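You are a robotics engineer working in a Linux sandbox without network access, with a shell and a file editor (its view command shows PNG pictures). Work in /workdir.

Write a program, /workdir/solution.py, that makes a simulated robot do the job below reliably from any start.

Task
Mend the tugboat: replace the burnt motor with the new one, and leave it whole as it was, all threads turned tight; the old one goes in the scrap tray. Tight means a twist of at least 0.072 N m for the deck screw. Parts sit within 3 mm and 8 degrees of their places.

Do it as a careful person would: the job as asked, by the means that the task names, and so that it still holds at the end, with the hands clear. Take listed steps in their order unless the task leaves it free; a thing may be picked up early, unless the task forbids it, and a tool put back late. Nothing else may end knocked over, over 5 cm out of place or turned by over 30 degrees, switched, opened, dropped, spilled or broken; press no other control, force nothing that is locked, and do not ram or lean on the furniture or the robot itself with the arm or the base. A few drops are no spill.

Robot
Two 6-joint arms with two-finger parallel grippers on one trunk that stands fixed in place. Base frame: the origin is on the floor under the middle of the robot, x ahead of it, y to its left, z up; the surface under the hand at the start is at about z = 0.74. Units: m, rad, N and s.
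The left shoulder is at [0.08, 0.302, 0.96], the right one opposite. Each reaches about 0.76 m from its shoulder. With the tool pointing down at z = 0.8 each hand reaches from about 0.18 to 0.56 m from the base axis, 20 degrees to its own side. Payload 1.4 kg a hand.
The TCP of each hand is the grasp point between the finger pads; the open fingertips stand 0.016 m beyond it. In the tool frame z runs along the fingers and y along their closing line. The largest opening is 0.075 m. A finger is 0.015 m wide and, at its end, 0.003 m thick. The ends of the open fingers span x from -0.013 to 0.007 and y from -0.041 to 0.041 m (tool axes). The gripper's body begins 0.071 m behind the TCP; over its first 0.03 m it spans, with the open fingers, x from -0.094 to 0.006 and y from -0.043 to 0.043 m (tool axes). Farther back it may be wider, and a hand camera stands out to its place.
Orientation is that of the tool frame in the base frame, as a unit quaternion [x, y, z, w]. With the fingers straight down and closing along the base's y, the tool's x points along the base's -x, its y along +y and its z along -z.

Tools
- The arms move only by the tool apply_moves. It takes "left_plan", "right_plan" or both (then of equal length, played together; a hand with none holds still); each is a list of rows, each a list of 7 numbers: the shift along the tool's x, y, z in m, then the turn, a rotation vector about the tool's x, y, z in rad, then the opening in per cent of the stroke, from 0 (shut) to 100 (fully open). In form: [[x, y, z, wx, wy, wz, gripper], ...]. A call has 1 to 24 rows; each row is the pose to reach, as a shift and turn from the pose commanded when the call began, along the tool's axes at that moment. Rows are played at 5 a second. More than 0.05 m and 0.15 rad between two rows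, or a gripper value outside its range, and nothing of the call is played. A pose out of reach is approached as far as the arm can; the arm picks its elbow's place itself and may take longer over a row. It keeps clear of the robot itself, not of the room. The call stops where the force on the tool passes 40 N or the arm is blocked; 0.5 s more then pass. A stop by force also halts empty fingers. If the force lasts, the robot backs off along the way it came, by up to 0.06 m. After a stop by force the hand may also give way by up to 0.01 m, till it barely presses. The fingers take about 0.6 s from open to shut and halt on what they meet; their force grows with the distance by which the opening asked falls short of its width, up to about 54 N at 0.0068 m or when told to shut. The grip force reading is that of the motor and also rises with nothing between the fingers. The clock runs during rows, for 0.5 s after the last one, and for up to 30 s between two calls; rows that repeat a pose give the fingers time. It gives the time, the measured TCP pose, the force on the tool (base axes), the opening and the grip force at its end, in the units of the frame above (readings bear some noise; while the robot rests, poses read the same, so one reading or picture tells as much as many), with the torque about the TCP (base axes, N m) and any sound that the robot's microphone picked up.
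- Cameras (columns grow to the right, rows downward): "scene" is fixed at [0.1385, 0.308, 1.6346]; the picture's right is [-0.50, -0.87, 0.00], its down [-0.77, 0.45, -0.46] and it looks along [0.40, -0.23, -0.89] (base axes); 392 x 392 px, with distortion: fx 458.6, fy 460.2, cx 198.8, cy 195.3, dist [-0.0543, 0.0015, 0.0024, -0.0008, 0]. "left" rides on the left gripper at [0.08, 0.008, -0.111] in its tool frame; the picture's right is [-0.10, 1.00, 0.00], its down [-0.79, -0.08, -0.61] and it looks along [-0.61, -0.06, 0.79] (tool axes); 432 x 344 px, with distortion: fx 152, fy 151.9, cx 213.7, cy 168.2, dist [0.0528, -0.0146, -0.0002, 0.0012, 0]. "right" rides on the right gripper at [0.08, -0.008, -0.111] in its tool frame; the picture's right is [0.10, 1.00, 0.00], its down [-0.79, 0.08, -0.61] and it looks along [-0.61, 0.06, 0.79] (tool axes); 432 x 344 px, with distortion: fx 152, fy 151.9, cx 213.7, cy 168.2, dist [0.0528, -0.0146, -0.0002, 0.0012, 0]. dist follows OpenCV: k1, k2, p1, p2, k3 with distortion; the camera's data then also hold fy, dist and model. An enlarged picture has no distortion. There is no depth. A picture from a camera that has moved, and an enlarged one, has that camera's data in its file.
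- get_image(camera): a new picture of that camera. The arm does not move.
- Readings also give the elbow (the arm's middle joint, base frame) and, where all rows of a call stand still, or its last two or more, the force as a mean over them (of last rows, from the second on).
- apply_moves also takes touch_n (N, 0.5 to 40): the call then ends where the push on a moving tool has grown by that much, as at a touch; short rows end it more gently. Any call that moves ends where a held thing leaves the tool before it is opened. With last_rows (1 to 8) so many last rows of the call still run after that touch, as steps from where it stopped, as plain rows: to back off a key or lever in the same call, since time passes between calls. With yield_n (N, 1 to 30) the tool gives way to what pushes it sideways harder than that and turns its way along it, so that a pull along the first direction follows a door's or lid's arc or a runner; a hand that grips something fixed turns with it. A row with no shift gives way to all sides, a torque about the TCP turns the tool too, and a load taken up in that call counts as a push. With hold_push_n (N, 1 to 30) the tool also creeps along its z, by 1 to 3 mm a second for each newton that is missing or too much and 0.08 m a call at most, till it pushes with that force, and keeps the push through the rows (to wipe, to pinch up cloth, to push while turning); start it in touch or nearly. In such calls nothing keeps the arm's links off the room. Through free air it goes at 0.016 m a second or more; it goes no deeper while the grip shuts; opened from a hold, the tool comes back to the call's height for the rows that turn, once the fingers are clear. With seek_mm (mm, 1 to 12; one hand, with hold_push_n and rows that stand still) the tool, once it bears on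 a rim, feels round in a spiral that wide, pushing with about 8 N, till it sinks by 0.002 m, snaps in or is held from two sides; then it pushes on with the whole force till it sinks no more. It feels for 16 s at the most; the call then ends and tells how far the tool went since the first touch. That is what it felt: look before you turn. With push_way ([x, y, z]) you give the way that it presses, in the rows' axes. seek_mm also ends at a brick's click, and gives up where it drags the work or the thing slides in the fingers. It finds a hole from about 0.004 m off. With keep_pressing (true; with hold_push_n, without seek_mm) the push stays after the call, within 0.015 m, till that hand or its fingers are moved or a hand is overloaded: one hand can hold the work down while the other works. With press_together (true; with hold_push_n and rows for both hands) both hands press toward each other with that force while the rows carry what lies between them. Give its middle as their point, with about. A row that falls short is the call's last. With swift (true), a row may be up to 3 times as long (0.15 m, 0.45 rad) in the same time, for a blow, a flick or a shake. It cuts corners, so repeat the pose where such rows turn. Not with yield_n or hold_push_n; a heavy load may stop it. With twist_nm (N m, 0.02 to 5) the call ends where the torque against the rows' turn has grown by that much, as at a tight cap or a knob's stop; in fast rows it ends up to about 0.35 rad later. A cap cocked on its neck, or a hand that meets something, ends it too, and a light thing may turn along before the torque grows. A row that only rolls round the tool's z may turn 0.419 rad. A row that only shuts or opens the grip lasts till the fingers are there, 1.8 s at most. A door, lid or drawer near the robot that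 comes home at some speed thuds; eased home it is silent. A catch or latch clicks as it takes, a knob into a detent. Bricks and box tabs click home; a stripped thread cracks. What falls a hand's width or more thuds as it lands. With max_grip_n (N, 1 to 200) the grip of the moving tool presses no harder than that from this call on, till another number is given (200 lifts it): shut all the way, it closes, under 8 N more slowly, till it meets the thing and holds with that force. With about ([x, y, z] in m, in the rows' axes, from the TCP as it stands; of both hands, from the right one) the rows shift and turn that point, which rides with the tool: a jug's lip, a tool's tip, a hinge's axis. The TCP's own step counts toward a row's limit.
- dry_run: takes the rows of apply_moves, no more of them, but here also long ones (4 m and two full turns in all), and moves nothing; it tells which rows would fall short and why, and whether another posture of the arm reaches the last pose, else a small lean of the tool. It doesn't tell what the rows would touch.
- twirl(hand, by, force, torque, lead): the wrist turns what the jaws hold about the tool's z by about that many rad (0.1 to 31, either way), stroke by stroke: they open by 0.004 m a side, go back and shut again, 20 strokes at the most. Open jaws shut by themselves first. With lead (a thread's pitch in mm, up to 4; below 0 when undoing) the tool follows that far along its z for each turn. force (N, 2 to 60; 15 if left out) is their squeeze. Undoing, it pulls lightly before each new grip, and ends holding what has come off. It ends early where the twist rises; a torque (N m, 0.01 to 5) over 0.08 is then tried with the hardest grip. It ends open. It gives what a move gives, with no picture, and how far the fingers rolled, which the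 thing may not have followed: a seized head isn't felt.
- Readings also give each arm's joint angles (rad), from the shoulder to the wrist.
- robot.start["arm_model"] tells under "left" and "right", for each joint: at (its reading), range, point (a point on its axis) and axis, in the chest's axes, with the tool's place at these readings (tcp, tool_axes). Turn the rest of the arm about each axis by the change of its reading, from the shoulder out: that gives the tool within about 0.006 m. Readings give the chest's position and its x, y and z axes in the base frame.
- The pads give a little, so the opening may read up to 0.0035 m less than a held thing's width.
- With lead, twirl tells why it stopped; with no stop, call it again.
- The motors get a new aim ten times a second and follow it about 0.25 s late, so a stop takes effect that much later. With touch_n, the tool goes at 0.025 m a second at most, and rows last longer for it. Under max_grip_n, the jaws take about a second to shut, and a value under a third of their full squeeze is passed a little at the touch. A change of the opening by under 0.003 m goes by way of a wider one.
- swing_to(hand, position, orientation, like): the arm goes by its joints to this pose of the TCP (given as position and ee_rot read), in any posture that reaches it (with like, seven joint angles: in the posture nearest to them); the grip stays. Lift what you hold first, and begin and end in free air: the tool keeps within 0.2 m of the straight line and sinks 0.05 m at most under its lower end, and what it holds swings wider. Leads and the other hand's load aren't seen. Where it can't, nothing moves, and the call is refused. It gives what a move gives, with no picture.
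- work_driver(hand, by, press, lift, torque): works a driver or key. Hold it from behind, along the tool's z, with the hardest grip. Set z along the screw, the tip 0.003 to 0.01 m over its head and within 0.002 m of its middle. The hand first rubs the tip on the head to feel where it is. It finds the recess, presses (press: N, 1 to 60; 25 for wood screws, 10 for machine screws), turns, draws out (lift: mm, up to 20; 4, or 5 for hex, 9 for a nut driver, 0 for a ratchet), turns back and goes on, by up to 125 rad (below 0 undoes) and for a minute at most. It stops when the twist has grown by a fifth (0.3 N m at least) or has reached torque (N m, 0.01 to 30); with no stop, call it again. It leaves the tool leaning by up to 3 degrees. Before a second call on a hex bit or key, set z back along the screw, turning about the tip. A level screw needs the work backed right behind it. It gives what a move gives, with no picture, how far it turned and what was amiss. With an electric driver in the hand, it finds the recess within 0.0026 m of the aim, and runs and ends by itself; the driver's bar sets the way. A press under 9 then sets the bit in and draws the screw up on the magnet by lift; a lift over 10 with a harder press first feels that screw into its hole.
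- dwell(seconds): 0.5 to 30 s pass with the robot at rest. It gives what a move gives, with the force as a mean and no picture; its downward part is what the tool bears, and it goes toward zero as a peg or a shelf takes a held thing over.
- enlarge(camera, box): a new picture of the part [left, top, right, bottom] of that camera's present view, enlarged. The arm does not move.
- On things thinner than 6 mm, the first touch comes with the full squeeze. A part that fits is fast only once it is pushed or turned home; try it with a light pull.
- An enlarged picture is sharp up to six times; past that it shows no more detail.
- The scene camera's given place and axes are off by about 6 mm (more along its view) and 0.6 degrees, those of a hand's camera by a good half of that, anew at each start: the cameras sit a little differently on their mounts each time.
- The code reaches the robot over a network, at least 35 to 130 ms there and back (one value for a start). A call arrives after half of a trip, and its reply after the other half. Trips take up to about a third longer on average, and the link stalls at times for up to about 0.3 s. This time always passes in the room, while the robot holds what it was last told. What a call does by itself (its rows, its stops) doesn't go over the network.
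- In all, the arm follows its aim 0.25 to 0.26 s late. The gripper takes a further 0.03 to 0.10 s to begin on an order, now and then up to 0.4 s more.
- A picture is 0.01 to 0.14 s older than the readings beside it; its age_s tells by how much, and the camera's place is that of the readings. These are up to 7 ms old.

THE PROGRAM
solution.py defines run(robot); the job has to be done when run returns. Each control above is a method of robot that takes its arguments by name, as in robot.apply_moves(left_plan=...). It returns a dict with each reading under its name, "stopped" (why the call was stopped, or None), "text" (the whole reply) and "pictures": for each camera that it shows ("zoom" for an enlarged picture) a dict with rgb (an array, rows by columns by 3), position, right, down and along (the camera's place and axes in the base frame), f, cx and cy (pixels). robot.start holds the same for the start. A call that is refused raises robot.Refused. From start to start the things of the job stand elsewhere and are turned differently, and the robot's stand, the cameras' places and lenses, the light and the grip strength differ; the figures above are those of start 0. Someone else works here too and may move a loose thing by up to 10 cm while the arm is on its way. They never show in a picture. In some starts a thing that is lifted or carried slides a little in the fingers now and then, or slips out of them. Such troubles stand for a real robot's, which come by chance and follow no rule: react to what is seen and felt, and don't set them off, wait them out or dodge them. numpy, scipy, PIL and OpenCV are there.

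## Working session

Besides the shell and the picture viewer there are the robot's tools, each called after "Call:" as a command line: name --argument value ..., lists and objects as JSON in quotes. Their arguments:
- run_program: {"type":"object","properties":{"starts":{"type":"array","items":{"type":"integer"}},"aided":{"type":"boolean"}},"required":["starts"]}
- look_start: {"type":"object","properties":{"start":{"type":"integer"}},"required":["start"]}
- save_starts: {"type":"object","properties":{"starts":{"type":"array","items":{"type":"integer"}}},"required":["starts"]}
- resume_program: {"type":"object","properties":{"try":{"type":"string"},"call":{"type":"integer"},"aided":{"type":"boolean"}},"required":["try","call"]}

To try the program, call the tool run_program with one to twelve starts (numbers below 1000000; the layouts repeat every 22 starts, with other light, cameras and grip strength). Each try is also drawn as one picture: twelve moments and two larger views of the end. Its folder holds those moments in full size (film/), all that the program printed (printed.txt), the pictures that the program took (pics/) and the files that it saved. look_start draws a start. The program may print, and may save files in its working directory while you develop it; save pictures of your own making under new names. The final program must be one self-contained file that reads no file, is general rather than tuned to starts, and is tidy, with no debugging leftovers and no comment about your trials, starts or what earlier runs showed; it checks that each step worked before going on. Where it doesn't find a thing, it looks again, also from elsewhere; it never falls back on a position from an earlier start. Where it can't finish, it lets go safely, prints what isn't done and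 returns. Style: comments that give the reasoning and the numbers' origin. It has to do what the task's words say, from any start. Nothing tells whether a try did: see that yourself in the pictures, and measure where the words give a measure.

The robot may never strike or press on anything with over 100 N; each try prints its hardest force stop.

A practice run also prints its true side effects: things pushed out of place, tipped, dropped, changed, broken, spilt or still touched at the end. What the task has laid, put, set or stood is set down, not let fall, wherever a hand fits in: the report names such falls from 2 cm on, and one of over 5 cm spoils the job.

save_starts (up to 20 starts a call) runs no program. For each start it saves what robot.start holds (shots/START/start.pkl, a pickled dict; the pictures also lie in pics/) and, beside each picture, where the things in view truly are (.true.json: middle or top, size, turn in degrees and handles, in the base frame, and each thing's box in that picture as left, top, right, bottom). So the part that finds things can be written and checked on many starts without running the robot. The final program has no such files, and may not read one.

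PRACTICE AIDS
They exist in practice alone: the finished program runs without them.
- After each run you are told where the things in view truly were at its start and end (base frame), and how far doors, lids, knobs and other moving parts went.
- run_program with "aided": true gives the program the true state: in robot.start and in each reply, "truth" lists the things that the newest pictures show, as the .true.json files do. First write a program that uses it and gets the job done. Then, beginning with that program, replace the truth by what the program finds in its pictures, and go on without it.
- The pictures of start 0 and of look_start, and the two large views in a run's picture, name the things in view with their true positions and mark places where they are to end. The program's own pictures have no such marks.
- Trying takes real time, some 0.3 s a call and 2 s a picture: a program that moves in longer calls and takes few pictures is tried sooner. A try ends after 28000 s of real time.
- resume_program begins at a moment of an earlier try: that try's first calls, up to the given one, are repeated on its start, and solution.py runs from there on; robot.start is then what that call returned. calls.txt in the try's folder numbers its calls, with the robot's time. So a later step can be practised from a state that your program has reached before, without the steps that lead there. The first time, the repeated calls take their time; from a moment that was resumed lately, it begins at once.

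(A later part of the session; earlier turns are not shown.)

```bash
cd /workdir; cat dev/src/e_bench.py
```

```text
# ------------------------------------------------------------------------------------------------------------- bench

Viewpoint = namedtuple('Viewpoint', 'camera screens')


class Chart:
    """The table from above, in square cells: which have been seen, and which of those show the bare mat."""
    CELL = 3.
    PLACES = np.mgrid[-290:350:CELL, -480:380:CELL, 0:1][..., 0].transpose(1, 2, 0)

    def __init__(self):
        self.seen, self.bare = np.zeros((2, *self.PLACES.shape[:2]), bool)

    def cells(self, points):
        cells = np.round((points[..., :2] - self.PLACES[0, 0, :2]) / self.CELL).astype(int)
        return tuple(np.moveaxis(cells.clip(0, np.array(self.seen.shape) - 1), -1, 0))

    def cover(self, corners, grow=0.):
        """The cells under a convex thing, grown by so many mm."""
        outline = cv2.convexHull(np.column_stack(self.cells(corners)[::-1]).astype('i4'))
        cells = cv2.fillConvexPoly(np.zeros(self.seen.shape, 'u1'), outline, 1)
        return self.distance(cells == 0) <= grow

    def distance(self, cells):
        """For each of these cells, how far the nearest other one is, in mm."""
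        return self.CELL * cv2.distanceTransform(cells.astype('u1'), cv2.DIST_L2, 5).clip(0, 999)

    def add(self, view, known):
        """Enter what a view shows between the known bodies. Returns the cells in which it shows something else."""
        places = self.PLACES.reshape(-1, 3)
        shown = view.shows(places + .5 * UP, known, 4).reshape(self.seen.shape)
        shown &= unit(view.camera[:3, 3] - self.PLACES)[..., 2] > .4  # a flatter look smears things too much
        sample = shown & (self.bare | ~self.seen) & (np.linalg.norm(self.PLACES, axis=2) < 300)
        if sample.sum() < 200:
            return np.zeros_like(shown)
        colour = view.sample(view.pixels(self.PLACES))
        tint = colour / (colour.sum(2, keepdims=True) + 1)  # a shadow leaves the tint as it is
        other = np.linalg.norm(tint - np.median(tint[sample], axis=0), axis=2) > .05
        other = cv2.medianBlur(other.astype('u1'), 3) > 0
        self.seen |= shown
        self.bare[shown] = ~other[shown]
        return shown & other

    def spots(self, cells, width, count):
        """The places where a patch of about this width stands out most from its surroundings."""
        core, round_it = (cv2.GaussianBlur(cells.astype('f4'), (0, 0), width / self.CELL * k) for k in (.3, .8))
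        merit = core - 1.5 * round_it
        peaks = (merit == cv2.dilate(merit, np.ones((int(width / self.CELL) | 1,) * 2, 'u1'))) & (merit > .08)
        return self.PLACES[peaks][np.argsort(-merit[peaks])][:count]


class Bench:
    """What is known of the things on the table, how to find them, and how to move among them."""
    RESTS = {'left': ((270, 430, 980), 30), 'right': ((260, -300, 980), 0)}  # base frame; out of the other arm's way
    HULL_PLAY = (1, 1, .2, .002, .002, .015)  # in the stand's chocks
    LIKENESS = .58  # share of a thing's edges that have to show; look-alikes stay under a half

    def __init__(self, robot):
        self.link = Link(robot)
        self.left, self.right = Arm(self.link, 'left'), Arm(self.link, 'right')
        self.scene, self.chart = Lens(self.link, 'scene'), Chart()
        self.hull = None  # its pose, once the stand is found
        self.fitted = {'wheelhouse', 'deck', 'clip', 'burnt motor'}
        self.loose = {}  # poses of the things that lie on the table
        self.out = {self.left, self.right}  # arms that are neither at rest nor holding the boat

    def boat(self):
        closed = 'deck' in self.fitted
        parts = sorted(self.fitted & {'deck', 'wheelhouse'} if closed else self.fitted)
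        return Body(CLOSED_HULL if closed else OPEN_HULL, self.hull, self.HULL_PLAY,
                    [(SHAPES[name], HOME[name]) for name in parts])

    def known(self, without=()):
        fixed = [] if self.hull is None else [Body(STAND, np.eye(4)), self.boat()]
        return fixed + [Body(SHAPES[name], T) for name, T in self.loose.items() if name not in without]

    def screens(self, camera_arm=None):
        """What of the robot may stand in a camera's way."""
        return [body for arm in (self.left, self.right) if arm is not camera_arm
                for body in (*arm.screens(), arm.limbs())]

    def look(self, arm):
        """Measure the hand's pose against the stand and the boat. Returns whether that worked."""
        stand, boat, *others = self.known()
        view = arm.shoot(np.r_[STAND.corners, gunwale(60)], 6 + 2 * arm.unsure, self.screens(arm) + others)
        if arm.learn(view, [stand, boat]):
            self.hull = boat.T
            return True
        return False

    # Moving

    def heights(self, without=()):
        """How high the things on the table may reach, for each cell of the chart."""
        bare, heights = self.chart.bare.copy(), np.zeros(self.chart.bare.shape)
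        for body in self.known():
            bare |= self.chart.cover(apply(body.T, body.shape.corners), 15)
        for body in self.known(without):
            for shape, T in body.riders:
                for solid in shape.solids:
                    corners = apply(body.T @ T, solid.corners)
                    top = corners[:, 2].max() * self.chart.cover(corners, 3)
                    if shape is TRAY:
                        top[self.chart.cover(apply(body.T, TRAY_FLOOR))] = TRAY_FLOOR[0, 2]
                    heights = np.maximum(heights, top)
        # Other things count as tall as the screwdriver's handle; behind the boat they may rise like the leaflet.
        leaflet = 2.7 * self.chart.distance(~bare) * (self.chart.PLACES[..., 0] > 60)
        other = ~bare & (self.chart.seen | (leaflet > 0))
        return np.maximum(heights, cv2.dilate(other * leaflet.clip(34, 280), np.ones((3, 3))))

    def clearance(self, T, points, heights):
        points = apply(T, points)
        return (points[:, 2] - heights[self.chart.cells(points)]).min()

    def travel(self, arm, goal, opening=None):
        """Go to a pose by the joints, as low as clears everything, so that a part that slips out does not fall far."""
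        for other in self.out - {arm}:
            self.rest(other)
        self.out.add(arm)
        self.swing(arm, goal, opening)

    def swing(self, arm, goal, opening=None):
        arm.opening, arm.trim = arm.opening if opening is None else opening, np.zeros(3)
        start, end = arm.planned, arm.joints(goal)[0]
        if arm.chain.margin(end) < 0:
            raise Failed(f'the {arm.name} arm does not reach')
        heights, points = self.heights(), arm.outline()
        needed = min(14, *(self.clearance(T, points, heights) - 2 for T in (arm.aim, goal)))
        s = np.linspace(0, 1, 60)[:, None]
        for lift in (0, .04, .08, .12, .17, .23, .3, .4, .5):  # rad at the shoulder, taken back at the wrist
            path = start + (end - start) * (s if lift == 0 else ((s - .12) / .76).clip(0, 1))
            path += lift * (np.minimum(s, 1 - s) / .18).clip(0, 1) * [0, -1, 0, 1, 0, 0]
            poses = [arm.pose_at(q) for q in path.clip(*(arm.chain.range + [.01, -.01]).T)]
            if min(self.clearance(T, points, heights) for T in poses) > needed:
                break
        else:
            raise Failed(f'there is no clear way for the {arm.name} hand')
        rows = [arm.aim]
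        for T, following in zip(poses, poses[1:]):
            if (np.array(miss(rows[-1], following)) > ((16, 5) if arm.load else (30, 7))).any():
                rows.append(T)
        if 'cut short' in arm.follow(rows[1:] + [goal] * 2) and miss(arm.true, goal)[0] > 30:
            raise Failed(f'the {arm.name} arm was stopped on its way')

    def rest(self, arm):
        place, yaw = self.RESTS[arm.name]
        self.out.discard(arm)
        self.swing(arm, inv(self.link.stand) @ pose(place, down(yaw)))

    # Finding

    def scene_view(self):
        """The table in the scene camera, whose pose is corrected by the stand where that shows."""
        expected, screens = inv(self.link.stand) @ self.scene.pose, self.screens()
        if self.hull is not None and not self.scene.checked:
            bodies = self.known()[:2]
            view = self.scene.shoot(expected, STAND.corners, 40, screens)
            view.swing_camera(bodies, 25 * view.f / np.linalg.norm(expected[:3, 3]))
            view.fit(bodies, np.diag([6, 6, 6, .01, .01, .01]) ** 2, expected=expected)
            if bodies[0].share > .6:
                expected, self.scene.pose, self.scene.checked = view.camera, self.link.stand @ view.camera, True
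        return self.scene.shoot(expected, box((-260, 260), (-400, 300), (0,)), 0, screens)

    def lookout(self, arm, place):
        """A pose from which the hand's camera sees this place just short of the fingertips, from 260 mm above it."""
        way = np.asarray(place, float) - apply(inv(self.link.stand), arm.chain.points[0])[:2]
        for pitch in (25, 15, 35, 5, 45, 55):
            ray = np.r_[unit(way) * np.tan(np.radians(pitch + 15)), -1]
            axes = down(np.degrees(np.arctan2(way[1], way[0])), pitch)
            T = tool_at(np.r_[place, 0] - 260 * ray, axes, arm.eye[:3, 3])
            if arm.margin(T) > .05 and (self.hull is None or self.clearance(T, arm.outline(), self.heights()) > 15):
                return T
        return None

    def views(self):
        """Wide views of the table and the lenses that took them: first those for which no arm has to move."""
        for arm in self.out:
            yield arm.lens, arm.shoot(screens=self.screens(arm))
        yield self.scene, self.scene_view()
        for arm, place in ((self.left, (-110, 60)), (self.left, (110, 60)),
                           (self.right, (-110, -200)), (self.right, (110, -200))):
            T = self.lookout(arm, place)
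            if T is not None:
                self.travel(arm, T)
                if self.hull is not None:
                    self.look(arm)
                yield arm.lens, arm.shoot(screens=self.screens(arm))
        for arm in list(self.out):
            self.rest(arm)
        yield self.scene, self.scene_view()

    def match(self, lens, view, shape, T, reach, yaws, known, riders=()):
        """Fit a shape that lies within reach mm of T, in an enlarged part of a view. Returns its share and pose."""
        corners = apply(T, shape.corners)
        if len(yaws) > 9:  # it may be turned any way
            corners = post(*T[:2, 3], np.linalg.norm(shape.corners[:, :2], axis=1).max(), 0, corners[:, 2].max())
        view = lens.shoot(view.camera, corners, reach + 4, [*view.screens, *known])
        # Where a hand's own pose is in doubt, the thing may seem to float or to lean.
        doubt = max([1] + [.7 * arm.unsure for arm in (self.left, self.right) if arm.lens is lens])
        body = Body(shape, T, (8, 8, .5 + doubt, .01 + doubt / 300, .01 + doubt / 300, .2), riders)
        view.place_body(body, reach, yaws)
        view.fit([body], spans=(12, 8, 5, 3, 2) if doubt > 3 else (6, 4, 3, 2))
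        return body.share * (body.seen > .4 * len(body.edges(view.camera[:3, 3]))), body.T

    def search(self, shape, places, reach, riders=()):
        """The pose of a shape that stands near one of the places that a view suggests, or None if no view shows it."""
        for lens, view in self.views():
            known, best = self.known(), (0, None)
            for place in places(view):
                start = level(*place[:2], -shape.corners[:, 2].min())
                share, T = self.match(lens, view, shape, start, reach, range(0, 360, 8), known, riders)
                if share > best[0] and not any(body.hides(T[None, :3, 3] * [1, 1, 0] + 2 * UP, T[:3, 3] + 99 * UP, 0)[0]
                                               for body in known if body.shape is not TRAY):
                    best = share, T
                if best[0] > .75:
                    break
            if best[0] > self.LIKENESS:
                return best[1]
        return None

    def find(self, name):
        """Look for a loose thing among the unexplained patches of about its size."""
        shape, before = SHAPES[name], self.loose.pop(name, np.eye(4))
        width = np.sqrt(np.ptp(shape.corners[:, :2], axis=0).prod())

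        def patches(view):
            return view.on_level(view.pixels(self.chart.spots(self.chart.add(view, self.known()), width, 5)), 10)
        T = self.search(shape, patches, 8 + .35 * width)
        if T is None:
            raise Failed(f'the {name} is not to be seen standing on the table')
        turned = name in ('wheelhouse', 'clip') and abs(heading(inv(before) @ T)) > 90  # their ends look alike
        self.loose[name] = level(*T[:2, 3], -shape.corners[:, 2].min(), heading(T) + 180 * turned)

    def locate(self, arm, name, reach):
        """Measure a loose thing afresh with a hand's camera. Returns whether it is within reach mm of where it was."""
        T, view = self.loose[name], Viewpoint(arm.true @ arm.eye, arm.screens() + self.screens(arm))
        start = level(*T[:3, 3], heading(T))
        share, T = self.match(arm.lens, view, SHAPES[name], start, reach, range(-16, 17, 8), self.known([name]))
        if share > self.LIKENESS:
            self.loose[name] = level(*T[:3, 3], heading(T))
        return share > self.LIKENESS

    def find_stand(self):
        """Look for the boat under the largest blue patches, one of which is the roof of its wheelhouse."""
        def roofs(view):
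            tint = view.smooth / (view.smooth.sum(2, keepdims=True) + 30)
            blue = (tint[..., 2] > tint[..., 1] + .06) & (tint[..., 2] > tint[..., 0] + .12)
            _, _, sizes, middles = cv2.connectedComponentsWithStats(blue.astype('u1'))
            places = view.on_level(middles[1:][np.argsort(-sizes[1:, cv2.CC_STAT_AREA])[:8]], 84)
            return places[np.linalg.norm(places[:, :2], axis=1) < 300]
        riders = [(CLOSED_HULL, np.eye(4)), (DECK, HOME['deck']), (WHEELHOUSE, HOME['wheelhouse'])]
        T = self.search(STAND, roofs, 45, riders)
        if T is None:
            raise Failed('the boat is not to be seen')
        found = level(*T[:2, 3], 0, heading(T))
        self.link.stand, self.hull = self.link.stand @ found, np.eye(4)
        for arm in (self.left, self.right):
            arm.aim = inv(found) @ arm.aim

    def survey(self):
        """Chart the table round the stand, looking from more places while over a tenth of it is unseen."""
        near = self.chart.cover(box((-200, 200), (-300, 240), (0,))) & ~self.chart.cover(STAND.corners, 45)
        for _, view in self.views():
            self.chart.add(view, self.known())
            if self.chart.seen[near].mean() > .9:
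                break
```

```bash
cd /workdir; cat dev/src/f_parts.py
```

```text
# ------------------------------------------------------------------------------------------------- handling the parts

class Grip:
    """One way to hold a part: the fingertips' place on it, the hand's yaw and pitch, and its width there."""

    def __init__(self, place, yaw, pitch, width, opening, force, in_boat=True, skew=0):
        self.place, self.width, self.opening, self.force, self.in_boat = place, width, opening, force, in_boat
        self.skew, self.pose = skew, tool_at(place, down(yaw + skew, pitch))  # of the tool, in the part's frame


def motor_grips():
    """Across the can, aft of the cradle's tabs, or (on the table only) from end to end. The tips clear the ground.

    Far out the hand has to lean along the arm, however the motor lies; a skew grip then serves to bring it nearer.
    """
    for pitch, yaw in product((0, -10, 10, 20, -20, 30, 40, 48), (90, -90, 0, 180)):
        z = -4 + 4 * abs(np.sin(np.radians(pitch)))
        if yaw % 180 == 0:
            yield Grip((0, 6, z), yaw, pitch, 37, 52, 15, False)
            continue
        yield Grip((0, 3.5, z), yaw, pitch, 19.3, 32, 25, -10 <= pitch <= 20 if yaw == 90 else 10 <= pitch <= 30)
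        for skew in (15, -15, 28, -28, 40, -40) if pitch >= 30 else ():
            yield Grip((0, 0, z), yaw, pitch, 19.3, 46, 25, False, skew)


# The first grips of the snap-fit parts leave room for the right hand on the bow.
GRIPS = {'wheelhouse': [Grip((0, -10, 17), yaw, pitch, 39, 54, 30)
                        for yaw, pitch in product((90, -90), (-20, -10, -30, 0, 15, 30))],
         'deck': [Grip((*FUNNEL, 23), yaw, pitch, 20, 36, 30)
                  for yaw, pitch in product((0, -30, 30, -60, 60, 90, -90), (20, 30, 5))],
         'clip': [Grip((0, 0, 9), yaw, pitch, 26.4, 36, 20) for yaw, pitch in product((90, -90), (0, -10, 10, 20))],
         'new motor': list(motor_grips()), 'burnt motor': list(motor_grips())}


def backed(T, distance):
    """The tool pose drawn back along its fingers."""
    return T @ pose((0, 0, -distance))


class Handler(Bench):
    """Takes parts off the boat, lays them down, picks them up and puts them on."""
    HOVER = 50  # above a part's grip or seat: where the hand arrives, clear of everything on the boat

    def aim_at(self, arm, goal):
        """Come down in stages to a pose in the air near the boat, which may depend on what the looks show."""
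        for _ in range(3):
            way = between(arm.aim, raised(goal(), 16), 10) + [raised(goal(), dz) for dz in (13, 10, 10)]
            arm.follow(way, free=False)
            seen = self.look(arm)
            arm.creep(raised(goal(), 5))
            arm.creep(goal())
            if seen and np.linalg.norm(arm.astray[:2]) < 1.5:
                return
        if not seen:
            raise Failed(f'the {arm.name} hand does not make out the boat')

    def hold_boat(self, place, lean):
        """Press the right hand's shut fingertips on the boat, leaning far over to leave room for the left hand."""
        arm = self.right
        choices = [tool_at(apply(self.hull, place), down(yaw, lean) @ rot(UP * np.pi / 2)) for yaw in (55, 45, 65)]
        T = next((T for T in choices if arm.margin(T, raised(T, 45)) > .05), None)
        if T is None:
            raise Failed('the right hand does not reach the boat')
        self.out.discard(arm)
        self.swing(arm, backed(raised(T, 30), 25), 0)
        self.look(arm)
        self.aim_at(arm, lambda: raised(T, 10))
        arm.move(raised(T, -2), 3, free=False)
        arm.press(8)
        arm.press(22, 8)
        return T

    def release_boat(self, T):
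        self.right.follow([raised(T, dz) for dz in (0, 5, 10, 17)] + [backed(raised(T, 25), d) for d in (0, 12, 25)])
        self.rest(self.right)

    def close_on(self, arm, name, grip, where):
        """Shut the fingers on a part that stands at this pose. Returns whether they hold it."""
        arm.jaws(0, grip.force)
        extra = arm.gap - grip.width
        if not -3.5 < extra < (13 if grip.skew else 3.5):
            arm.jaws(grip.opening)
            return False
        # The fingers bring it to their middle and turn it their way, but for 3 degrees to each mm of extra width.
        T = inv(arm.true) @ where @ level(yaw=grip.skew - np.clip(grip.skew, -3 * abs(extra), 3 * abs(extra)))
        T[1, 3] -= apply(T, grip.place)[1]
        arm.load, arm.grip = (name, T), grip
        return True

    def check_load(self, arm, measure=True):
        """Make sure that the part is still in the fingers, and measure how it sits there; it may have slid down."""
        name, T = arm.load
        if arm.gap < arm.grip.width - 3.5:
            arm.load = None
            raise Slipped(f'the {name} has slipped out of the fingers')
        if not measure:
            return
        shape, best = SHAPES[name], .5
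        view = arm.lens.shoot(arm.eye, apply(T, shape.corners), 12, [Body(hand_shape(arm.gap), np.eye(4))])
        for tilt, sink in product((0, .12, -.12), (0, 3, 6)):
            guess = tool_at(TIP - sink * arm.true[2, :3], rot([0, tilt, 0])) @ T
            body = Body(shape, guess, (1.5, 1.5, 1.5, .04, .04, .06))
            view.fit([body], spans=(14, 9, 6, 4, 3, 2))
            if body.share > best:
                best, arm.load = body.share + .03, (name, body.T)
            if best > .78:
                break

    def rise(self, arm, height=30):
        arm.follow([raised(arm.aim, dz) for dz in (3, 6, 10, 15, *np.linspace(22, height, 3), height)])

    # Choosing grips and places

    def ease(self, arm, grip, T, heights=None):
        """The arm's joint margin for a part at T, or -1 if the hand would touch something there."""
        tool = T @ (inv(arm.load[1]) if arm.load and grip is arm.grip else grip.pose)
        if heights is not None and self.clearance(tool, hand_points(grip.opening), heights) < 0:
            return -1
        return arm.margin(tool, raised(tool, self.HOVER if heights is None else 36))

    def home_ways(self, name):
        """The grips with which the left hand can work on a part at its place in the boat."""
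        ways = [(self.left, grip) for grip in GRIPS[name] if grip.in_boat]
        ways = [way for way in ways if self.ease(*way, HOME[name]) > .03]
        if not ways:
            raise Failed(f'the left hand does not reach the place of the {name}')
        return ways

    def takers(self, name, T, ways):
        """Those of the ways in which a loose part at T can be taken: straight grips and well bent arms first."""
        heights = self.heights([name])
        eases = {way: self.ease(*way, T, heights) for way in ways}
        return sorted((way for way in ways if eases[way] > .05),
                      key=lambda way: abs(way[1].skew) / 100 - min(eases[way], .2))

    def parking(self, name, arm, grip, ways):
        """A pose on the bare mat, near the boat, where this arm and grip can lay a part for one of the ways."""
        shape, heights, free = SHAPES[name], self.heights([name]), self.chart.bare.copy()
        for body in self.known([name]):
            free &= ~self.chart.cover(apply(body.T, body.shape.corners), 0 if body.shape is STAND else 22)
        room = self.chart.distance(free)
        points = np.r_[shape.corners, box((-18, 0, 18), (-18, 0, 18), (0,)) + grip.place]
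        turns = range(-150, 181, 30) if 'motor' in name else (0, 20, -20, 45, -45, 90, -90)
        spots = [(np.hypot(x + 40, y - 40) + abs(turn), x, y, turn)
                 for x, y, turn in product(range(-190, 150, 16), range(-300, 250, 16), turns)
                 if room[self.chart.cells(np.array([x, y]))] > 20]
        for _, x, y, turn in sorted(spots):
            T = level(x, y, -shape.corners[:, 2].min(), turn)
            if (room[self.chart.cells(apply(T, points))].min() > 14 and self.ease(arm, grip, T, heights) > .12
                    and any(self.ease(*way, T, heights) > .12 for way in ways)):
                return T
        return None

    def tray_spot(self, arm, grip):
        """A pose in the scrap tray, as near its middle as may be, where this arm and grip can lay the burnt motor."""
        tray, heights = self.loose['scrap tray'], self.heights(['burnt motor'])
        inward = unit((apply(inv(self.link.stand), arm.chain.points[0]) - tray[:3, 3]) * [1, 1, 0])
        for shift, turn in product((0, 16), range(0, 360, 20)):
            T = level(*(tray[:2, 3] + shift * inward[:2]), TRAY_FLOOR[0, 2] + 7.5, turn)
            if self.ease(arm, grip, T, heights) > .08:
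                return T
        return None

    # On the table

    def lay_down(self, arm, T):
        """Lower the load from just above until it stands at T, let go and rise."""
        name, G = arm.load[0], inv(arm.load[1])
        arm.follow(between(arm.aim, raised(T @ G, 9), 7) + between(raised(T @ G, 9), T @ G, 2), free=False)
        for _ in range(5):
            before = arm.true[2, 3]
            arm.press(5, 5)
            if before - arm.true[2, 3] < .6:
                break
        self.check_load(arm, False)
        self.loose[name], arm.load = level(*(arm.true @ inv(G))[:2, 3], T[2, 3], heading(arm.true @ inv(G))), None
        arm.jaws(arm.grip.opening)
        self.rise(arm, 36)

    def park(self, arm, ways):
        """Lay the load on the mat, where it can be taken again in one of these ways."""
        name, chosen = arm.load[0], None
        for _ in range(5):
            T = self.parking(name, arm, arm.grip, ways)
            if T is None:
                raise Failed(f'there is no room to put the {name} down')
            if chosen is not None and miss(T, chosen)[0] < 35 and miss(T, chosen)[1] < 25:
                break
            chosen = T
            self.travel(arm, raised(T @ inv(arm.load[1]), 35))
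            self.check_load(arm, False)
            self.look(arm)
            self.chart.add(arm.shoot(screens=self.screens(arm)), self.known())
        arm.move(raised(T @ inv(arm.load[1]), 35))
        self.lay_down(arm, T)

    def pick_up(self, name, arm, grip):
        """Take a loose part, unless it turns out to lie elsewhere; then its new place is noted."""
        def goal(height=0):
            return raised(self.loose[name] @ grip.pose, height)
        self.travel(arm, goal(36), grip.opening)
        self.look(arm)
        if not self.locate(arm, name, 16):
            return self.find(name)
        if self.ease(arm, grip, self.loose[name], self.heights([name])) < .02:
            return None
        arm.move(goal(32), 8)
        arm.creep(goal(24))
        if not self.locate(arm, name, 6):
            return self.find(name)
        arm.creep(goal(14))
        arm.creep(goal())
        if self.close_on(arm, name, grip, self.loose[name]):
            del self.loose[name]
        self.rise(arm, 36)
        return self.check_load(arm) if arm.load else self.find(name)

    def fetch(self, name, wanted):
        """Get a part into a hand in one of the ways that wanted() lists, laying it elsewhere first if need be."""
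        for _ in range(10):
            ways, arm = wanted(), next((arm for arm in (self.left, self.right) if arm.load), None)
            if arm and (arm, arm.grip) in ways:
                return arm
            if arm:
                self.park(arm, ways)
                continue
            way = next(iter(self.takers(name, self.loose[name], ways)), None)
            if way is None:
                others = self.takers(name, self.loose[name], list(product((self.left, self.right), GRIPS[name])))
                way = next((way for way in others if self.parking(name, *way, ways) is not None), None)
            if way is None:
                raise Failed(f'neither hand can take the {name} where it lies')
            self.pick_up(name, *way)
        raise Failed(f'the {name} could not be picked up')

    def scrap(self):
        """Lay the burnt motor in the scrap tray; where the left hand does not reach that, the right one takes over."""
        def wanted():
            holder = [(arm, arm.grip) for arm in (self.left, self.right) if arm.load]
            return ([way for way in holder if self.tray_spot(*way) is not None]
                    or [way for way in product((self.left, self.right), GRIPS['burnt motor'])
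                        if way[1].opening < 40 and self.tray_spot(*way) is not None])
        for _ in range(5):
            arm = self.fetch('burnt motor', wanted)
            T = self.tray_spot(arm, arm.grip)
            self.travel(arm, raised(T @ inv(arm.load[1]), 40))
            self.check_load(arm, False)
            before = self.loose['scrap tray']
            self.look(arm)
            if not self.locate(arm, 'scrap tray', 16):
                self.find('scrap tray')
            elif miss(before, self.loose['scrap tray'])[0] < 8:
                return self.lay_down(arm, pose(self.loose['scrap tray'][:3, 3] - before[:3, 3]) @ T)
        raise Failed('the scrap tray does not stay where it is')

    # On the boat

    def take_off(self, name, hold=None):
        """Pull a part straight up off the boat with the left hand; hold says where the right one keeps the boat."""
        arm, grip = self.home_ways(name)[0]

        def goal(height=0):
            return raised(self.hull @ HOME[name] @ grip.pose, height)
        self.travel(arm, goal(self.HOVER), grip.opening)
        self.look(arm)
        held = hold and self.hold_boat(*hold)
        self.aim_at(arm, lambda: goal(24))
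        arm.creep(goal(), 5)
        if not self.close_on(arm, name, grip, self.hull @ HOME[name]):
            raise Failed(f'the fingers did not get hold of the {name}')
        self.fitted.remove(name)
        if hold:
            for force in (8, 12, 16, 20):
                if 'pop' in arm.press(-force, 4 - force):
                    break
            else:
                raise Failed(f'the {name} does not come off')
        arm.follow(between(arm.aim, goal(14), 3) + [goal(height) for height in (19, 25, 31, 38, 38)], free=False)
        if hold:
            self.release_boat(held)
        self.check_load(arm)
        self.look(arm)

    def offset(self, arm, name):
        """How far a part on the boat is from its place, in mm and degrees, by a hand's camera."""
        stand, boat = self.known()[:2]
        body = Body(SHAPES[name], self.hull @ HOME[name], (2, 2, 2, .08, .08, .08))
        view = arm.shoot(apply(body.T, body.shape.corners), 12, [*self.screens(arm), stand, boat])
        view.fit([body], spans=(14, 9, 6, 4, 3, 2))
        return miss(body.T, self.hull @ HOME[name]) if body.share > .45 else (np.inf, np.inf)

    def put_on(self, name, clear, force):
        """Lower the load into its place from clear mm above it, press it home with this force, and let go."""
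        arm = self.left

        def goal(height=0):
            return raised(self.hull @ HOME[name], height) @ inv(arm.load[1])
        self.travel(arm, goal(self.HOVER - 5))
        self.look(arm)
        self.check_load(arm)
        self.aim_at(arm, lambda: goal(clear + 3))
        arm.creep(goal(clear - 3), 2)
        arm.move(goal(), 2, free=False)
        self.note('down', name)
        heard = ''
        for push in range(4, force + 1, 4):
            heard += arm.press(push, push - 4)
            self.note('pressed', name)
            if 'click' in heard:
                break
        arm.load = None
        arm.jaws(arm.grip.opening)
        self.rise(arm, 40)
        self.look(arm)
        self.note('offset', name, self.offset(arm, name))
        self.fitted.add(name)
```

```bash
cd /workdir; cat dev/src/g_job.py; cat dev/devrun.py dev/dbg.py; cat solution.py
```

```text
# ------------------------------------------------------------------------------------------------------------ the job

class Job(Handler):
    SCREW_PITCH = 20  # degrees of lean that keep the fingers' slanted backs off the funnel
    SCREW_OPENING = 20  # clear of the 8 mm head and of the deck's rim, 15 mm from the aft screw
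    SCREW_POINT = TIP + (3, 0, 0)  # of the leaning fingertips, the part that comes lowest

    def begin(self):
        for arm in (self.right, self.left):
            self.rest(arm)
        self.find_stand()
        for arm in (self.right, self.left):
            arm.calibrate()
        self.survey()
        for name in ('scrap tray', 'new motor'):
            self.find(name)

    def on_screw(self, screw, yaw, z):
        return tool_at(apply(self.hull, (*SCREWS[screw], z)), down(yaw, self.SCREW_PITCH), self.SCREW_POINT)

    def stroke_range(self, screw):
        """The yaws between which the left hand can turn about a screw, at most 150 degrees apart."""
        good = [yaw for yaw in range(-120, 91, 5) if self.left.margin(self.on_screw(screw, yaw, 56)) > .1]
        runs = np.split(good, np.flatnonzero(np.diff(good) > 5) + 1)
        best = max(runs, key=len)
        if len(best) < 13:
            raise Failed(f'the left hand cannot turn the {screw} screw')
        spare = max(0, np.ptp(best) - 150) / 2
        return best[0] + spare, best[-1] - spare

    def arc(self, screw, start, end, z, step=8.):
        count = int(np.ceil(abs(end - start) / step))
        return [self.on_screw(screw, yaw, z) for yaw in np.linspace(start, end, 1 + count)[1:]]

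    def stroke(self, screw, start, end, z, force, push):
        """From above the screw: go down round its head, grip, turn while pressing down, and let go.

        Returns the angle by which the fingers turned while they held it.
        """
        arm = self.left
        arm.follow([self.on_screw(screw, start, z + dz) for dz in (6, 3, 1, 0, 0)], free=False)
        arm.jaws(0, force)
        before, turned = arm.true, 0
        self.note('shut', screw)
        if arm.gap > 6:
            z = min(z + 1, apply(before, self.SCREW_POINT)[2])
            arm.follow(self.arc(screw, start, end, z), push, free=False)
            turned = np.degrees(difference(before, arm.true)[5])
            self.note('turned', screw, turned)
        arm.jaws(self.SCREW_OPENING)
        return turned

    def hop(self, screw, start, end):
        """Lift the open fingers clear of the head and turn them back."""
        poses = [self.on_screw(screw, start, z) for z in (58, 64, 66)] + self.arc(screw, start, end, 66, 19)
        self.left.follow(poses + [self.on_screw(screw, end, 63)], swift=True)

    def undo(self, screw):
        arm = self.left
        start, end = self.stroke_range(screw)
        self.travel(arm, self.on_screw(screw, end, 95), self.SCREW_OPENING)
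        self.look(arm)
        arm.move(self.on_screw(screw, end, 68), 10)
        self.look(arm)
        turned, yaw = 0, end
        for count in range(20):
            self.hop(screw, yaw, start)
            if count % 4 == 0 or turned > 1500:
                self.look(arm)
            yaw = min(end, start + 1900 - turned + 10)
            turned += self.stroke(screw, start, yaw, 53, 25, 5)
            self.note('total', turned)
            if turned > 1900:
                break
        arm.move(raised(arm.aim, 14), 4)

    def remove(self, name, hold=None):
        self.take_off(name, hold)
        self.park(self.left, [(self.left, self.left.grip)])

    def install(self, name, clear, force):
        self.fetch(name, lambda: self.home_ways(name))
        self.put_on(name, clear, force)

    def note(self, *a):
        pass

    def steps(self):
        return [('find the boat, the tray and the new motor', self.begin),
                ('take the wheelhouse off', lambda: self.remove('wheelhouse', ((0, -57, 52), 55))),
                ('undo the aft screw', lambda: self.undo('aft')),
                ('undo the fore screw', lambda: self.undo('fore')),
                ('take the deck off', lambda: self.remove('deck')),
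                ('take the clip off', lambda: self.remove('clip', ((-2, -31, 50), 62))),
                ('put the burnt motor in the scrap tray', lambda: (self.take_off('burnt motor'), self.scrap())),
                ('put the new motor in', lambda: self.install('new motor', 10, 8)),
                ('put the clip on', lambda: self.install('clip', 16, 24)),
                ('put the deck on', lambda: self.install('deck', 16, 8)),
                ]
"""development wrapper: logs, overlays, snapshots"""
from dbg import *
import traceback, os
TIMES=[]
class Spy:
    def __init__(s,robot,n=0): s.r=robot; s.start=robot.start; s.n=n; s.truth={}; s.Refused=robot.Refused; s.note(robot.start); s.pics=0
    def note(s,r):
        T=r.get('truth') or []
        for name in {t['name'] for t in T if 'centre' in t}: s.truth[name]=[dict(t,at=s.n) for t in T if t['name']==name and 'centre' in t]
    def __getattr__(s,name):
        f=getattr(s.r,name)
        def g(**k):
            t=time.time(); r=f(**k); s.note(r); TIMES.append((name,len(k.get('left_plan') or k.get('right_plan') or ()),time.time()-t,r.get('clock'),list(r.get('pictures') or ())))
            s.pics+=name in('enlarge','get_image'); s.n+=1
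            for l in r['text'].split('\n'):
                if any(w in l for w in ('heard','out of reach','would meet','stopped','left the')): print(f'   #{s.n} ! {l[:200]}')
            return r
        return g
J=None; K=[0]; DEPTH=[0]
def spy(): return J.link.robot
def origin():
    p=J.link.stand[:2,3]; return np.r_[np.round((p-[15,26])/50)*50+[15,26],740]
DATA=[]
def rec(s,r,*a,**k): DATA.append((s.name,s.chain,s.command,s.read,s.q,s.value('force'),s.value('torque'),k.get('free',True)))
def where(*names):
    for n,ts in spy().truth.items():
        if any(x in n for x in names):
            for t in sorted(ts,key=lambda t:t['centre'][1]):
                print(f"   T@{t['at']}",n,1000*np.array(t['centre'])-origin(),'yaw',t['yaw'],'tilt',t['tilt'],np.array(t['foot_top_z'])*1000-740)
def state(arm,tag=''):
    print(f'   #{spy().n} {tag} {arm.name} tip',apply(arm.true,TIP),'off',fmt(difference(arm.aim,arm.true)),'F',np.array(arm.value('force')),'M',np.round(arm.value('torque'),2).tolist(),'gap %.1f ff %.1f'%(arm.gap,arm.value('finger_force')))
def hook(cls,name,after):
    f=getattr(cls,name)
    def g(s,*a,**k):
        r=f(s,*a,**k); after(s,r,*a,**k); return r
    setattr(cls,name,g)
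def trace(cls,*names):
    for name in names:
        if not hasattr(cls,name): continue
        def mk(f,name):
            def g(s,*a,**k):
                print(f'#{spy().n} '+'.'*DEPTH[0]+name,*[x.name if isinstance(x,Arm) else fT(x) if getattr(x,"shape",0)==(4,4) else x for x in a if not callable(x) and not isinstance(x,list)])
                DEPTH[0]+=1
                try: return f(s,*a,**k)
                finally: DEPTH[0]-=1
            return g
        setattr(cls,name,mk(getattr(cls,name),name))
def onfit(v,r,bodies,*a,**k):
    K[0]+=1; txt=' '.join(f'{b.matched}/{b.seen}' for b in bodies)
    cv2.imwrite(f'v{K[0]:03d}.jpg',draw(v,bodies,1.5,f'v{K[0]} #{spy().n} {txt}')[:,:,::-1],[1,88])
    pickle.dump((v.rgb,v.f,v.centre,v.camera,[b.T for b in bodies]),open(f'v{K[0]:03d}.pkl','wb'))
    print(f'      v{K[0]} {txt} cam',fmt(r[0]),'body',fT(bodies[-1].T))
OUT=sys.stdout
def say(*a): print(*a,file=OUT); print(*a)
Grip.__repr__=lambda g:f'Grip(place {np.round(g.place,1)} {fT(g.pose)} w{g.width} skew{g.skew})'
def install():
    sys.stdout=open('log.txt','w',buffering=1)
    hook(View,'fit',onfit); hook(Arm,'press',lambda s,r,*a,**k: state(s,f'press{a}')); hook(Job,'check_load',lambda s,r,a,*b,**k: (print('   load',a.load and fT(inv(a.load[1]))),where('hull',a.load[0] if a.load else 'hull')))
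    hook(Arm,'calibrate',lambda s,r: print('   eye',s.name,s.eye[:3,3]))
    hook(Arm,'jaws',lambda s,r,*a,**k: state(s,'jaws'))
    hook(Arm,'move',lambda s,r,*a,**k: state(s,'move'))
    
    trace(Job,'travel','rest','find','find_stand','survey','hold_boat','release_boat','take_off','park','lay_down','pick_up','put_on','undo','tighten','check_load','scrap','fetch')
    Job.note=lambda s,*a: (print('   NOTE',*a),where('deck screw')) if a[0]=='total' else state(s.left,str(a))
def snapshot(tag):
    r=J.link.robot; J.link.robot=None
    pickle.dump((J,r.n,r.truth),open(f'snap_{tag}.pkl','wb')); J.link.robot=r
    say(f'SNAP {tag} at call {r.n} pics {r.pics} clock',J.link.reading.get('clock'))
def start(robot):
    global J
    install(); J=Job(Spy(robot)); return J
def resume(robot,run,tag):
    global J
    install(); J,n,truth=pickle.load(open(f'/workdir/runs/{run}/snap_{tag}.pkl','rb')); J.link.robot=Spy(robot,n); J.link.robot.truth=truth
    for a in (J.left,J.right): a.__dict__.setdefault('trim',np.zeros(3))
    return J
def steps(first=0,last=99):
    try:
        for k,(text,f) in enumerate(J.steps()):
            if first<=k<=last:
                print('=====',k,text); f(); snapshot(k)
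                where('hull','deck','wheelhouse','motor','clip','scrap')
        return True
    except Exception as e: traceback.print_exc(file=sys.stdout); say('FAIL',repr(e)); snapshot('fail')
    finally: chartpic(); pickle.dump(TIMES,open('times.pkl','wb'))
def chartpic():
    h=J.heights(); save(cv2.resize(np.dstack([np.clip(h*2.5,0,255),J.chart.bare*120,~J.chart.seen*150]).astype('u1')[::-1,::-1],None,fx=2,fy=2,interpolation=0),'chart.png')

def zoom(arm,points,margin,name,b=None,k=1.5):
    v=arm.shoot(points,margin); im=cv2.resize(v.rgb,None,fx=k,fy=k,interpolation=cv2.INTER_CUBIC)
    save(tile([im,draw(v,b,k,name)],2) if b else im,name+'.png'); pickle.dump((v.rgb,v.f,v.centre,v.camera,J.hull,arm.true),open(name+'.pkl','wb')); return v
import sys; sys.path.insert(0,'/workdir/dev')
import tug, numpy as np, cv2, pickle, time, copy
from tug import *
np.set_printoptions(precision=1, suppress=True, linewidth=170)
def draw(v,bodies,s=2,text=''):
    im=cv2.resize(v.rgb,None,fx=s,fy=s,interpolation=cv2.INTER_CUBIC)
    for b in bodies:
        P,goal,n,w=v.matches(b,bodies,2); u=v.pixels(apply(b.T,P))
        for x,g in zip(u,(w>0)&(np.abs(((goal-u)*n).sum(1))<1.5)):
            cv2.circle(im,tuple(int(round(16*((a+.5)*s-.5))) for a in x),14,(0,255,255) if g else (255,0,0),-1,cv2.LINE_AA,4)
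    cv2.putText(im,text,(4,im.shape[0]-6),0,.5,(255,0,255),1,cv2.LINE_AA)
    return im
def fmt(e): return '(%.1f %.1f %.1f | %.1f %.1f %.1f)'%(*e[:3],*np.degrees(e[3:]))
def fT(T): return fmt(difference(np.eye(4),T))
def tile(ims,cols):
    h=max(i.shape[0] for i in ims);w=max(i.shape[1] for i in ims);rows=(len(ims)+cols-1)//cols
    W=np.zeros((h*rows,w*cols,3),np.uint8)
    for k,i in enumerate(ims): W[h*(k//cols):h*(k//cols)+i.shape[0],w*(k%cols):w*(k%cols)+i.shape[1]]=i
    return W
def save(im,name='/workdir/dev/a.png'): cv2.imwrite(name,np.ascontiguousarray(im[:,:,::-1]))
import sys; sys.path.insert(0,'/workdir/dev')
import devrun as D
from dbg import *
def run(robot):
    J=D.start(robot); arm=J.left; screw='aft'
    for a in (J.right,arm): J.rest(a)
    J.find_stand(); arm.calibrate(); J.survey()
    lo,hi=J.stroke_range(screw); hi=min(hi,40); lo=hi-70
    J.travel(arm,J.on_screw(screw,lo,120),J.SCREW_OPENING); J.look(arm); arm.move(J.on_screw(screw,lo,95),10); J.look(arm); arm.move(J.on_screw(screw,lo,68),10); J.look(arm)
    def truth():
        tr=D.spy().truth; t=max(tr['deck screw'],key=lambda t:t['centre'][1])
        return int(t['yaw']-tr['tugboat hull'][0]['yaw'])
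    for k,(op,tw) in enumerate([(o,None) for o in (7,6.3,5.6,5,4.3,3.6,3,2.3,1.6,0,0,0)]+[(0,t) for t in (.4,.3,.2,.15,.1,.06)]+[(5,t) for t in (.2,.15,.1,.06,.03)]):
        J.hop(screw,lo,hi)
        if k%4==0: J.look(arm)
        arm.follow([J.on_screw(screw,hi,53+dz) for dz in (6,3,1,0,0)],free=False)
        arm.jaws(op,200); f0=arm.value('finger_force'); m0=arm.value('torque')[2]; b=arm.true
        z=min(54,apply(b,J.SCREW_POINT)[2])
        txt=arm.follow(J.arc(screw,hi,lo,z),4,free=False,**({'twist_nm':tw} if tw else {}))
        D.say(op,tw,'ff %.0f %.0f gap %.1f M %.2f %.2f turn %.0f screw'%(f0,arm.value('finger_force'),arm.gap,m0,arm.value('torque')[2],np.degrees(difference(b,arm.true)[5])),truth(),'STOP'*('cut' in txt),'crack'*('crack' in txt))
        if 'cut' in txt: print(txt)
        arm.jaws(J.SCREW_OPENING)
        if 'cut' in txt:
            arm.move(raised(arm.aim,12),4); arm.move(J.on_screw(screw,lo,66))
    J.hop(screw,lo,hi)
```

View /workdir/start0/pics/000_scene.png

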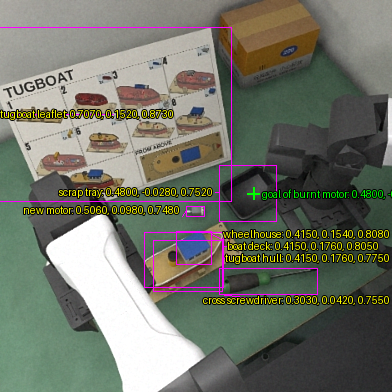

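```bash
cd /workdir; cat dev/offline.py dev/plan_test.py; ls runs | tail -5; ls runs/040_start6 runs/039_start6 | head -80; nproc; free -g
```

```text
"""fake robot from a saved start: enlarge is emulated by resampling the start picture"""
import sys,pickle,json; sys.path.insert(0,'/workdir/dev')
import numpy as np, cv2
class Fake:
    def __init__(s,n):
        s.start=pickle.load(open(f'/workdir/shots/{n}/start.pkl','rb')); s.truth={}; s.n=0
        for c in ('scene','left','right'):
            for t in json.load(open(f'/workdir/shots/{n}/pics/000_{c}.true.json'))['things']:
                if 'centre' in t: s.truth[t['name']]=t
    def enlarge(s,camera,box):
        s.n+=1
        p=s.start['pictures'][camera]; h,w=p['rgb'].shape[:2]; k=w/(box[2]-box[0])
        K=np.array([[p['f'],0,p['cx']],[0,p['fy'],p['cy']],[0,0,1]]); N=np.array([[p['f']*k,0,(p['cx']-box[0])*k],[0,p['f']*k,(p['cy']-box[1])*k],[0,0,1]])
        m=cv2.initUndistortRectifyMap(K,p['dist'],None,N,(w,h),cv2.CV_32FC1)
        return {'pictures':{'zoom':dict(rgb=cv2.remap(p['rgb'],*m,cv2.INTER_CUBIC),f=N[0,0],cx=N[0,2],cy=N[1,2])}}

import tug
from tug import *
class Kin(Fake):
    """perfect arms, no physics"""
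    class Refused(Exception): pass
    def __init__(s,n):
        super().__init__(n); s.r=dict(s.start); s.rows=0; s.log=[]
        s.chain={a:Chain(s.start['arm_model'][a],pose((0,0,960))) for a in('left','right')}
    def apply_moves(s,left_plan=None,right_plan=None,**k):
        r=dict(s.r,text='',stopped=None)
        for a,plan in(('left',left_plan),('right',right_plan)):
            if plan is None: continue
            assert 1<=len(plan)<=24; s.rows+=len(plan)+3
            T0=pose(1000*np.array(r[a+'_position']),Rotation.from_quat(r[a+'_ee_rot']).as_matrix()); q=np.array(r[a+'_joint angles'])[Chain.USED]; P=T0
            for row in plan:
                T=T0@pose(1000*np.array(row[:3]),rot(row[3:6])); m=miss(P,T); P=T
                assert m[0]<58 and m[1]<11,m
                q2=s.chain[a].solve(T,q)
                if q2 is None: r['text']='out of reach'; print('OUT OF REACH'); break
                q=q2
            r[a+'_position']=T[:3,3]/1000; r[a+'_ee_rot']=Rotation.from_matrix(T[:3,:3]).as_quat(); r[a+'_joint angles']=np.insert(q,2,0); r[a+'_finger_gap']=row[6]*.00075
        s.r=r; return r
def stub(J,f):
    """replace the vision by the truth"""
    b=1000*np.array(f.truth['tugboat hull']['centre'][:2])
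    def place(n,z):
        t=f.truth[n]; return level(*(1000*np.array(t['centre'][:2])-b),z,t['yaw']-90)
    def find_stand():
        old=J.link.stand; J.link.stand=level(*b,740); J.hull=np.eye(4)
        for a in(J.left,J.right): a.aim=inv(J.link.stand)@old@a.aim
    def survey():
        c=J.chart; c.seen[:]=True; c.bare[:]=True
        c.bare&=~c.cover(apply(place('cross screwdriver',0),box((-17,17),(-102,102),(0,))),5)
        c.bare&=~c.cover(box((75,145),(159,249),(0,)),3)
        c.bare&=~c.cover(box((max(190,place('new motor',0)[0,3]+35),400),(-230,230),(0,)))
    def find(n):
        if n=='new motor' and n not in J.loose: J.loose[n]=place(n,7.5)@level(0,-4.2,0)
        if n=='scrap tray': J.loose[n]=place(n,0)@level(yaw=90)
    J.find_stand,J.survey,J.find=find_stand,survey,find
    J.look=lambda *a,**k:True
    J.locate=lambda *a,**k:True
    J.check_load=lambda *a,**k:True
    J.chart.add=lambda *a:None
    for a in(J.left,J.right):
        a.calibrate=lambda:None; a.shoot=lambda *a,**k:None
    def close_on(arm,name,grip,where):
        arm.jaws(grip.width); arm.load,arm.grip=(name,inv(arm.true)@where),grip; return True
    J.close_on=close_on
    J.offset=lambda *a:(0,0)
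    for a in(J.left,J.right): a.press=lambda *a,**k:'pop click'
from dbg import *
from offline import *
import traceback
from multiprocessing import Pool
def one(S):
    f=Kin(S); J=Job(f); stub(J,f); t=time.time(); out=f'{S}: '
    J.undo=J.tighten=lambda s: J.stroke_range(s)
    J.notes=[]
    ld=J.lay_down
    def lay(arm,T,*a,**k): J.notes.append(f'{arm.name[0]}:{arm.load[0][:5]}({T[0,3]:.0f},{T[1,3]:.0f},{heading(T):.0f})'); return ld(arm,T,*a,**k)
    J.lay_down=lay
    pu=J.pick_up
    def pick(name,arm,grip): J.notes.append(f'{arm.name[0]}^{name[:5]}{GRIPS[name].index(grip)}'); return pu(name,arm,grip)
    J.pick_up=pick
    try:
        for text,g in J.steps(): g()
    except Exception as e: out+=f'FAIL at {text}: {e!r} '+(traceback.format_exc() if not isinstance(e,Failed) else '')
    return out+' '.join(str(n if isinstance(n,str) else [int(x) for x in n]) for n in J.notes)+f' rows {f.rows} {time.time()-t:.0f}s'
if __name__=='__main__':
    for r in Pool(2).imap(one,[int(a) for a in sys.argv[1:]] or range(22)): print(r)
038_start6
039_start6
040_start0
040_start2
040_start7
runs/039_start6:
calls.txt
film
film.png
h00.pkl
h00.png
h01.pkl
h01.png
h02.pkl
h02.png
h03.pkl
h03.png
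h04.pkl
h04.png
h05.pkl
h05.png
h06.pkl
h06.png
h07.pkl
h07.png
h08.pkl
h08.png
h09.pkl
h09.png
h10.pkl
h10.png
h11.pkl
h11.png
h12.pkl
h12.png
h13.pkl
h13.png
h14.pkl
h14.png
h15.pkl
h15.png
h16.pkl
h16.png
h17.pkl
h17.png
h18.pkl
h18.png
h19.pkl
h19.png
h20.pkl
h20.png
h21.pkl
h21.png
h22.pkl
h22.png
h99.pkl
h99.png
log.txt
pics
printed.txt
solution.py
v001.jpg
v001.pkl
v002.jpg
v002.pkl
v003.jpg
v003.pkl
v004.jpg
v004.pkl
v005.jpg
v005.pkl
v006.jpg
v006.pkl
v007.jpg
v007.pkl
v008.jpg
v008.pkl
2
               total        used        free      shared  buff/cache   available
Mem:               3           0           3           0           0           3
Swap:              0           0           0ls: cannot access 'runs/040_start6': No such file or directory
```

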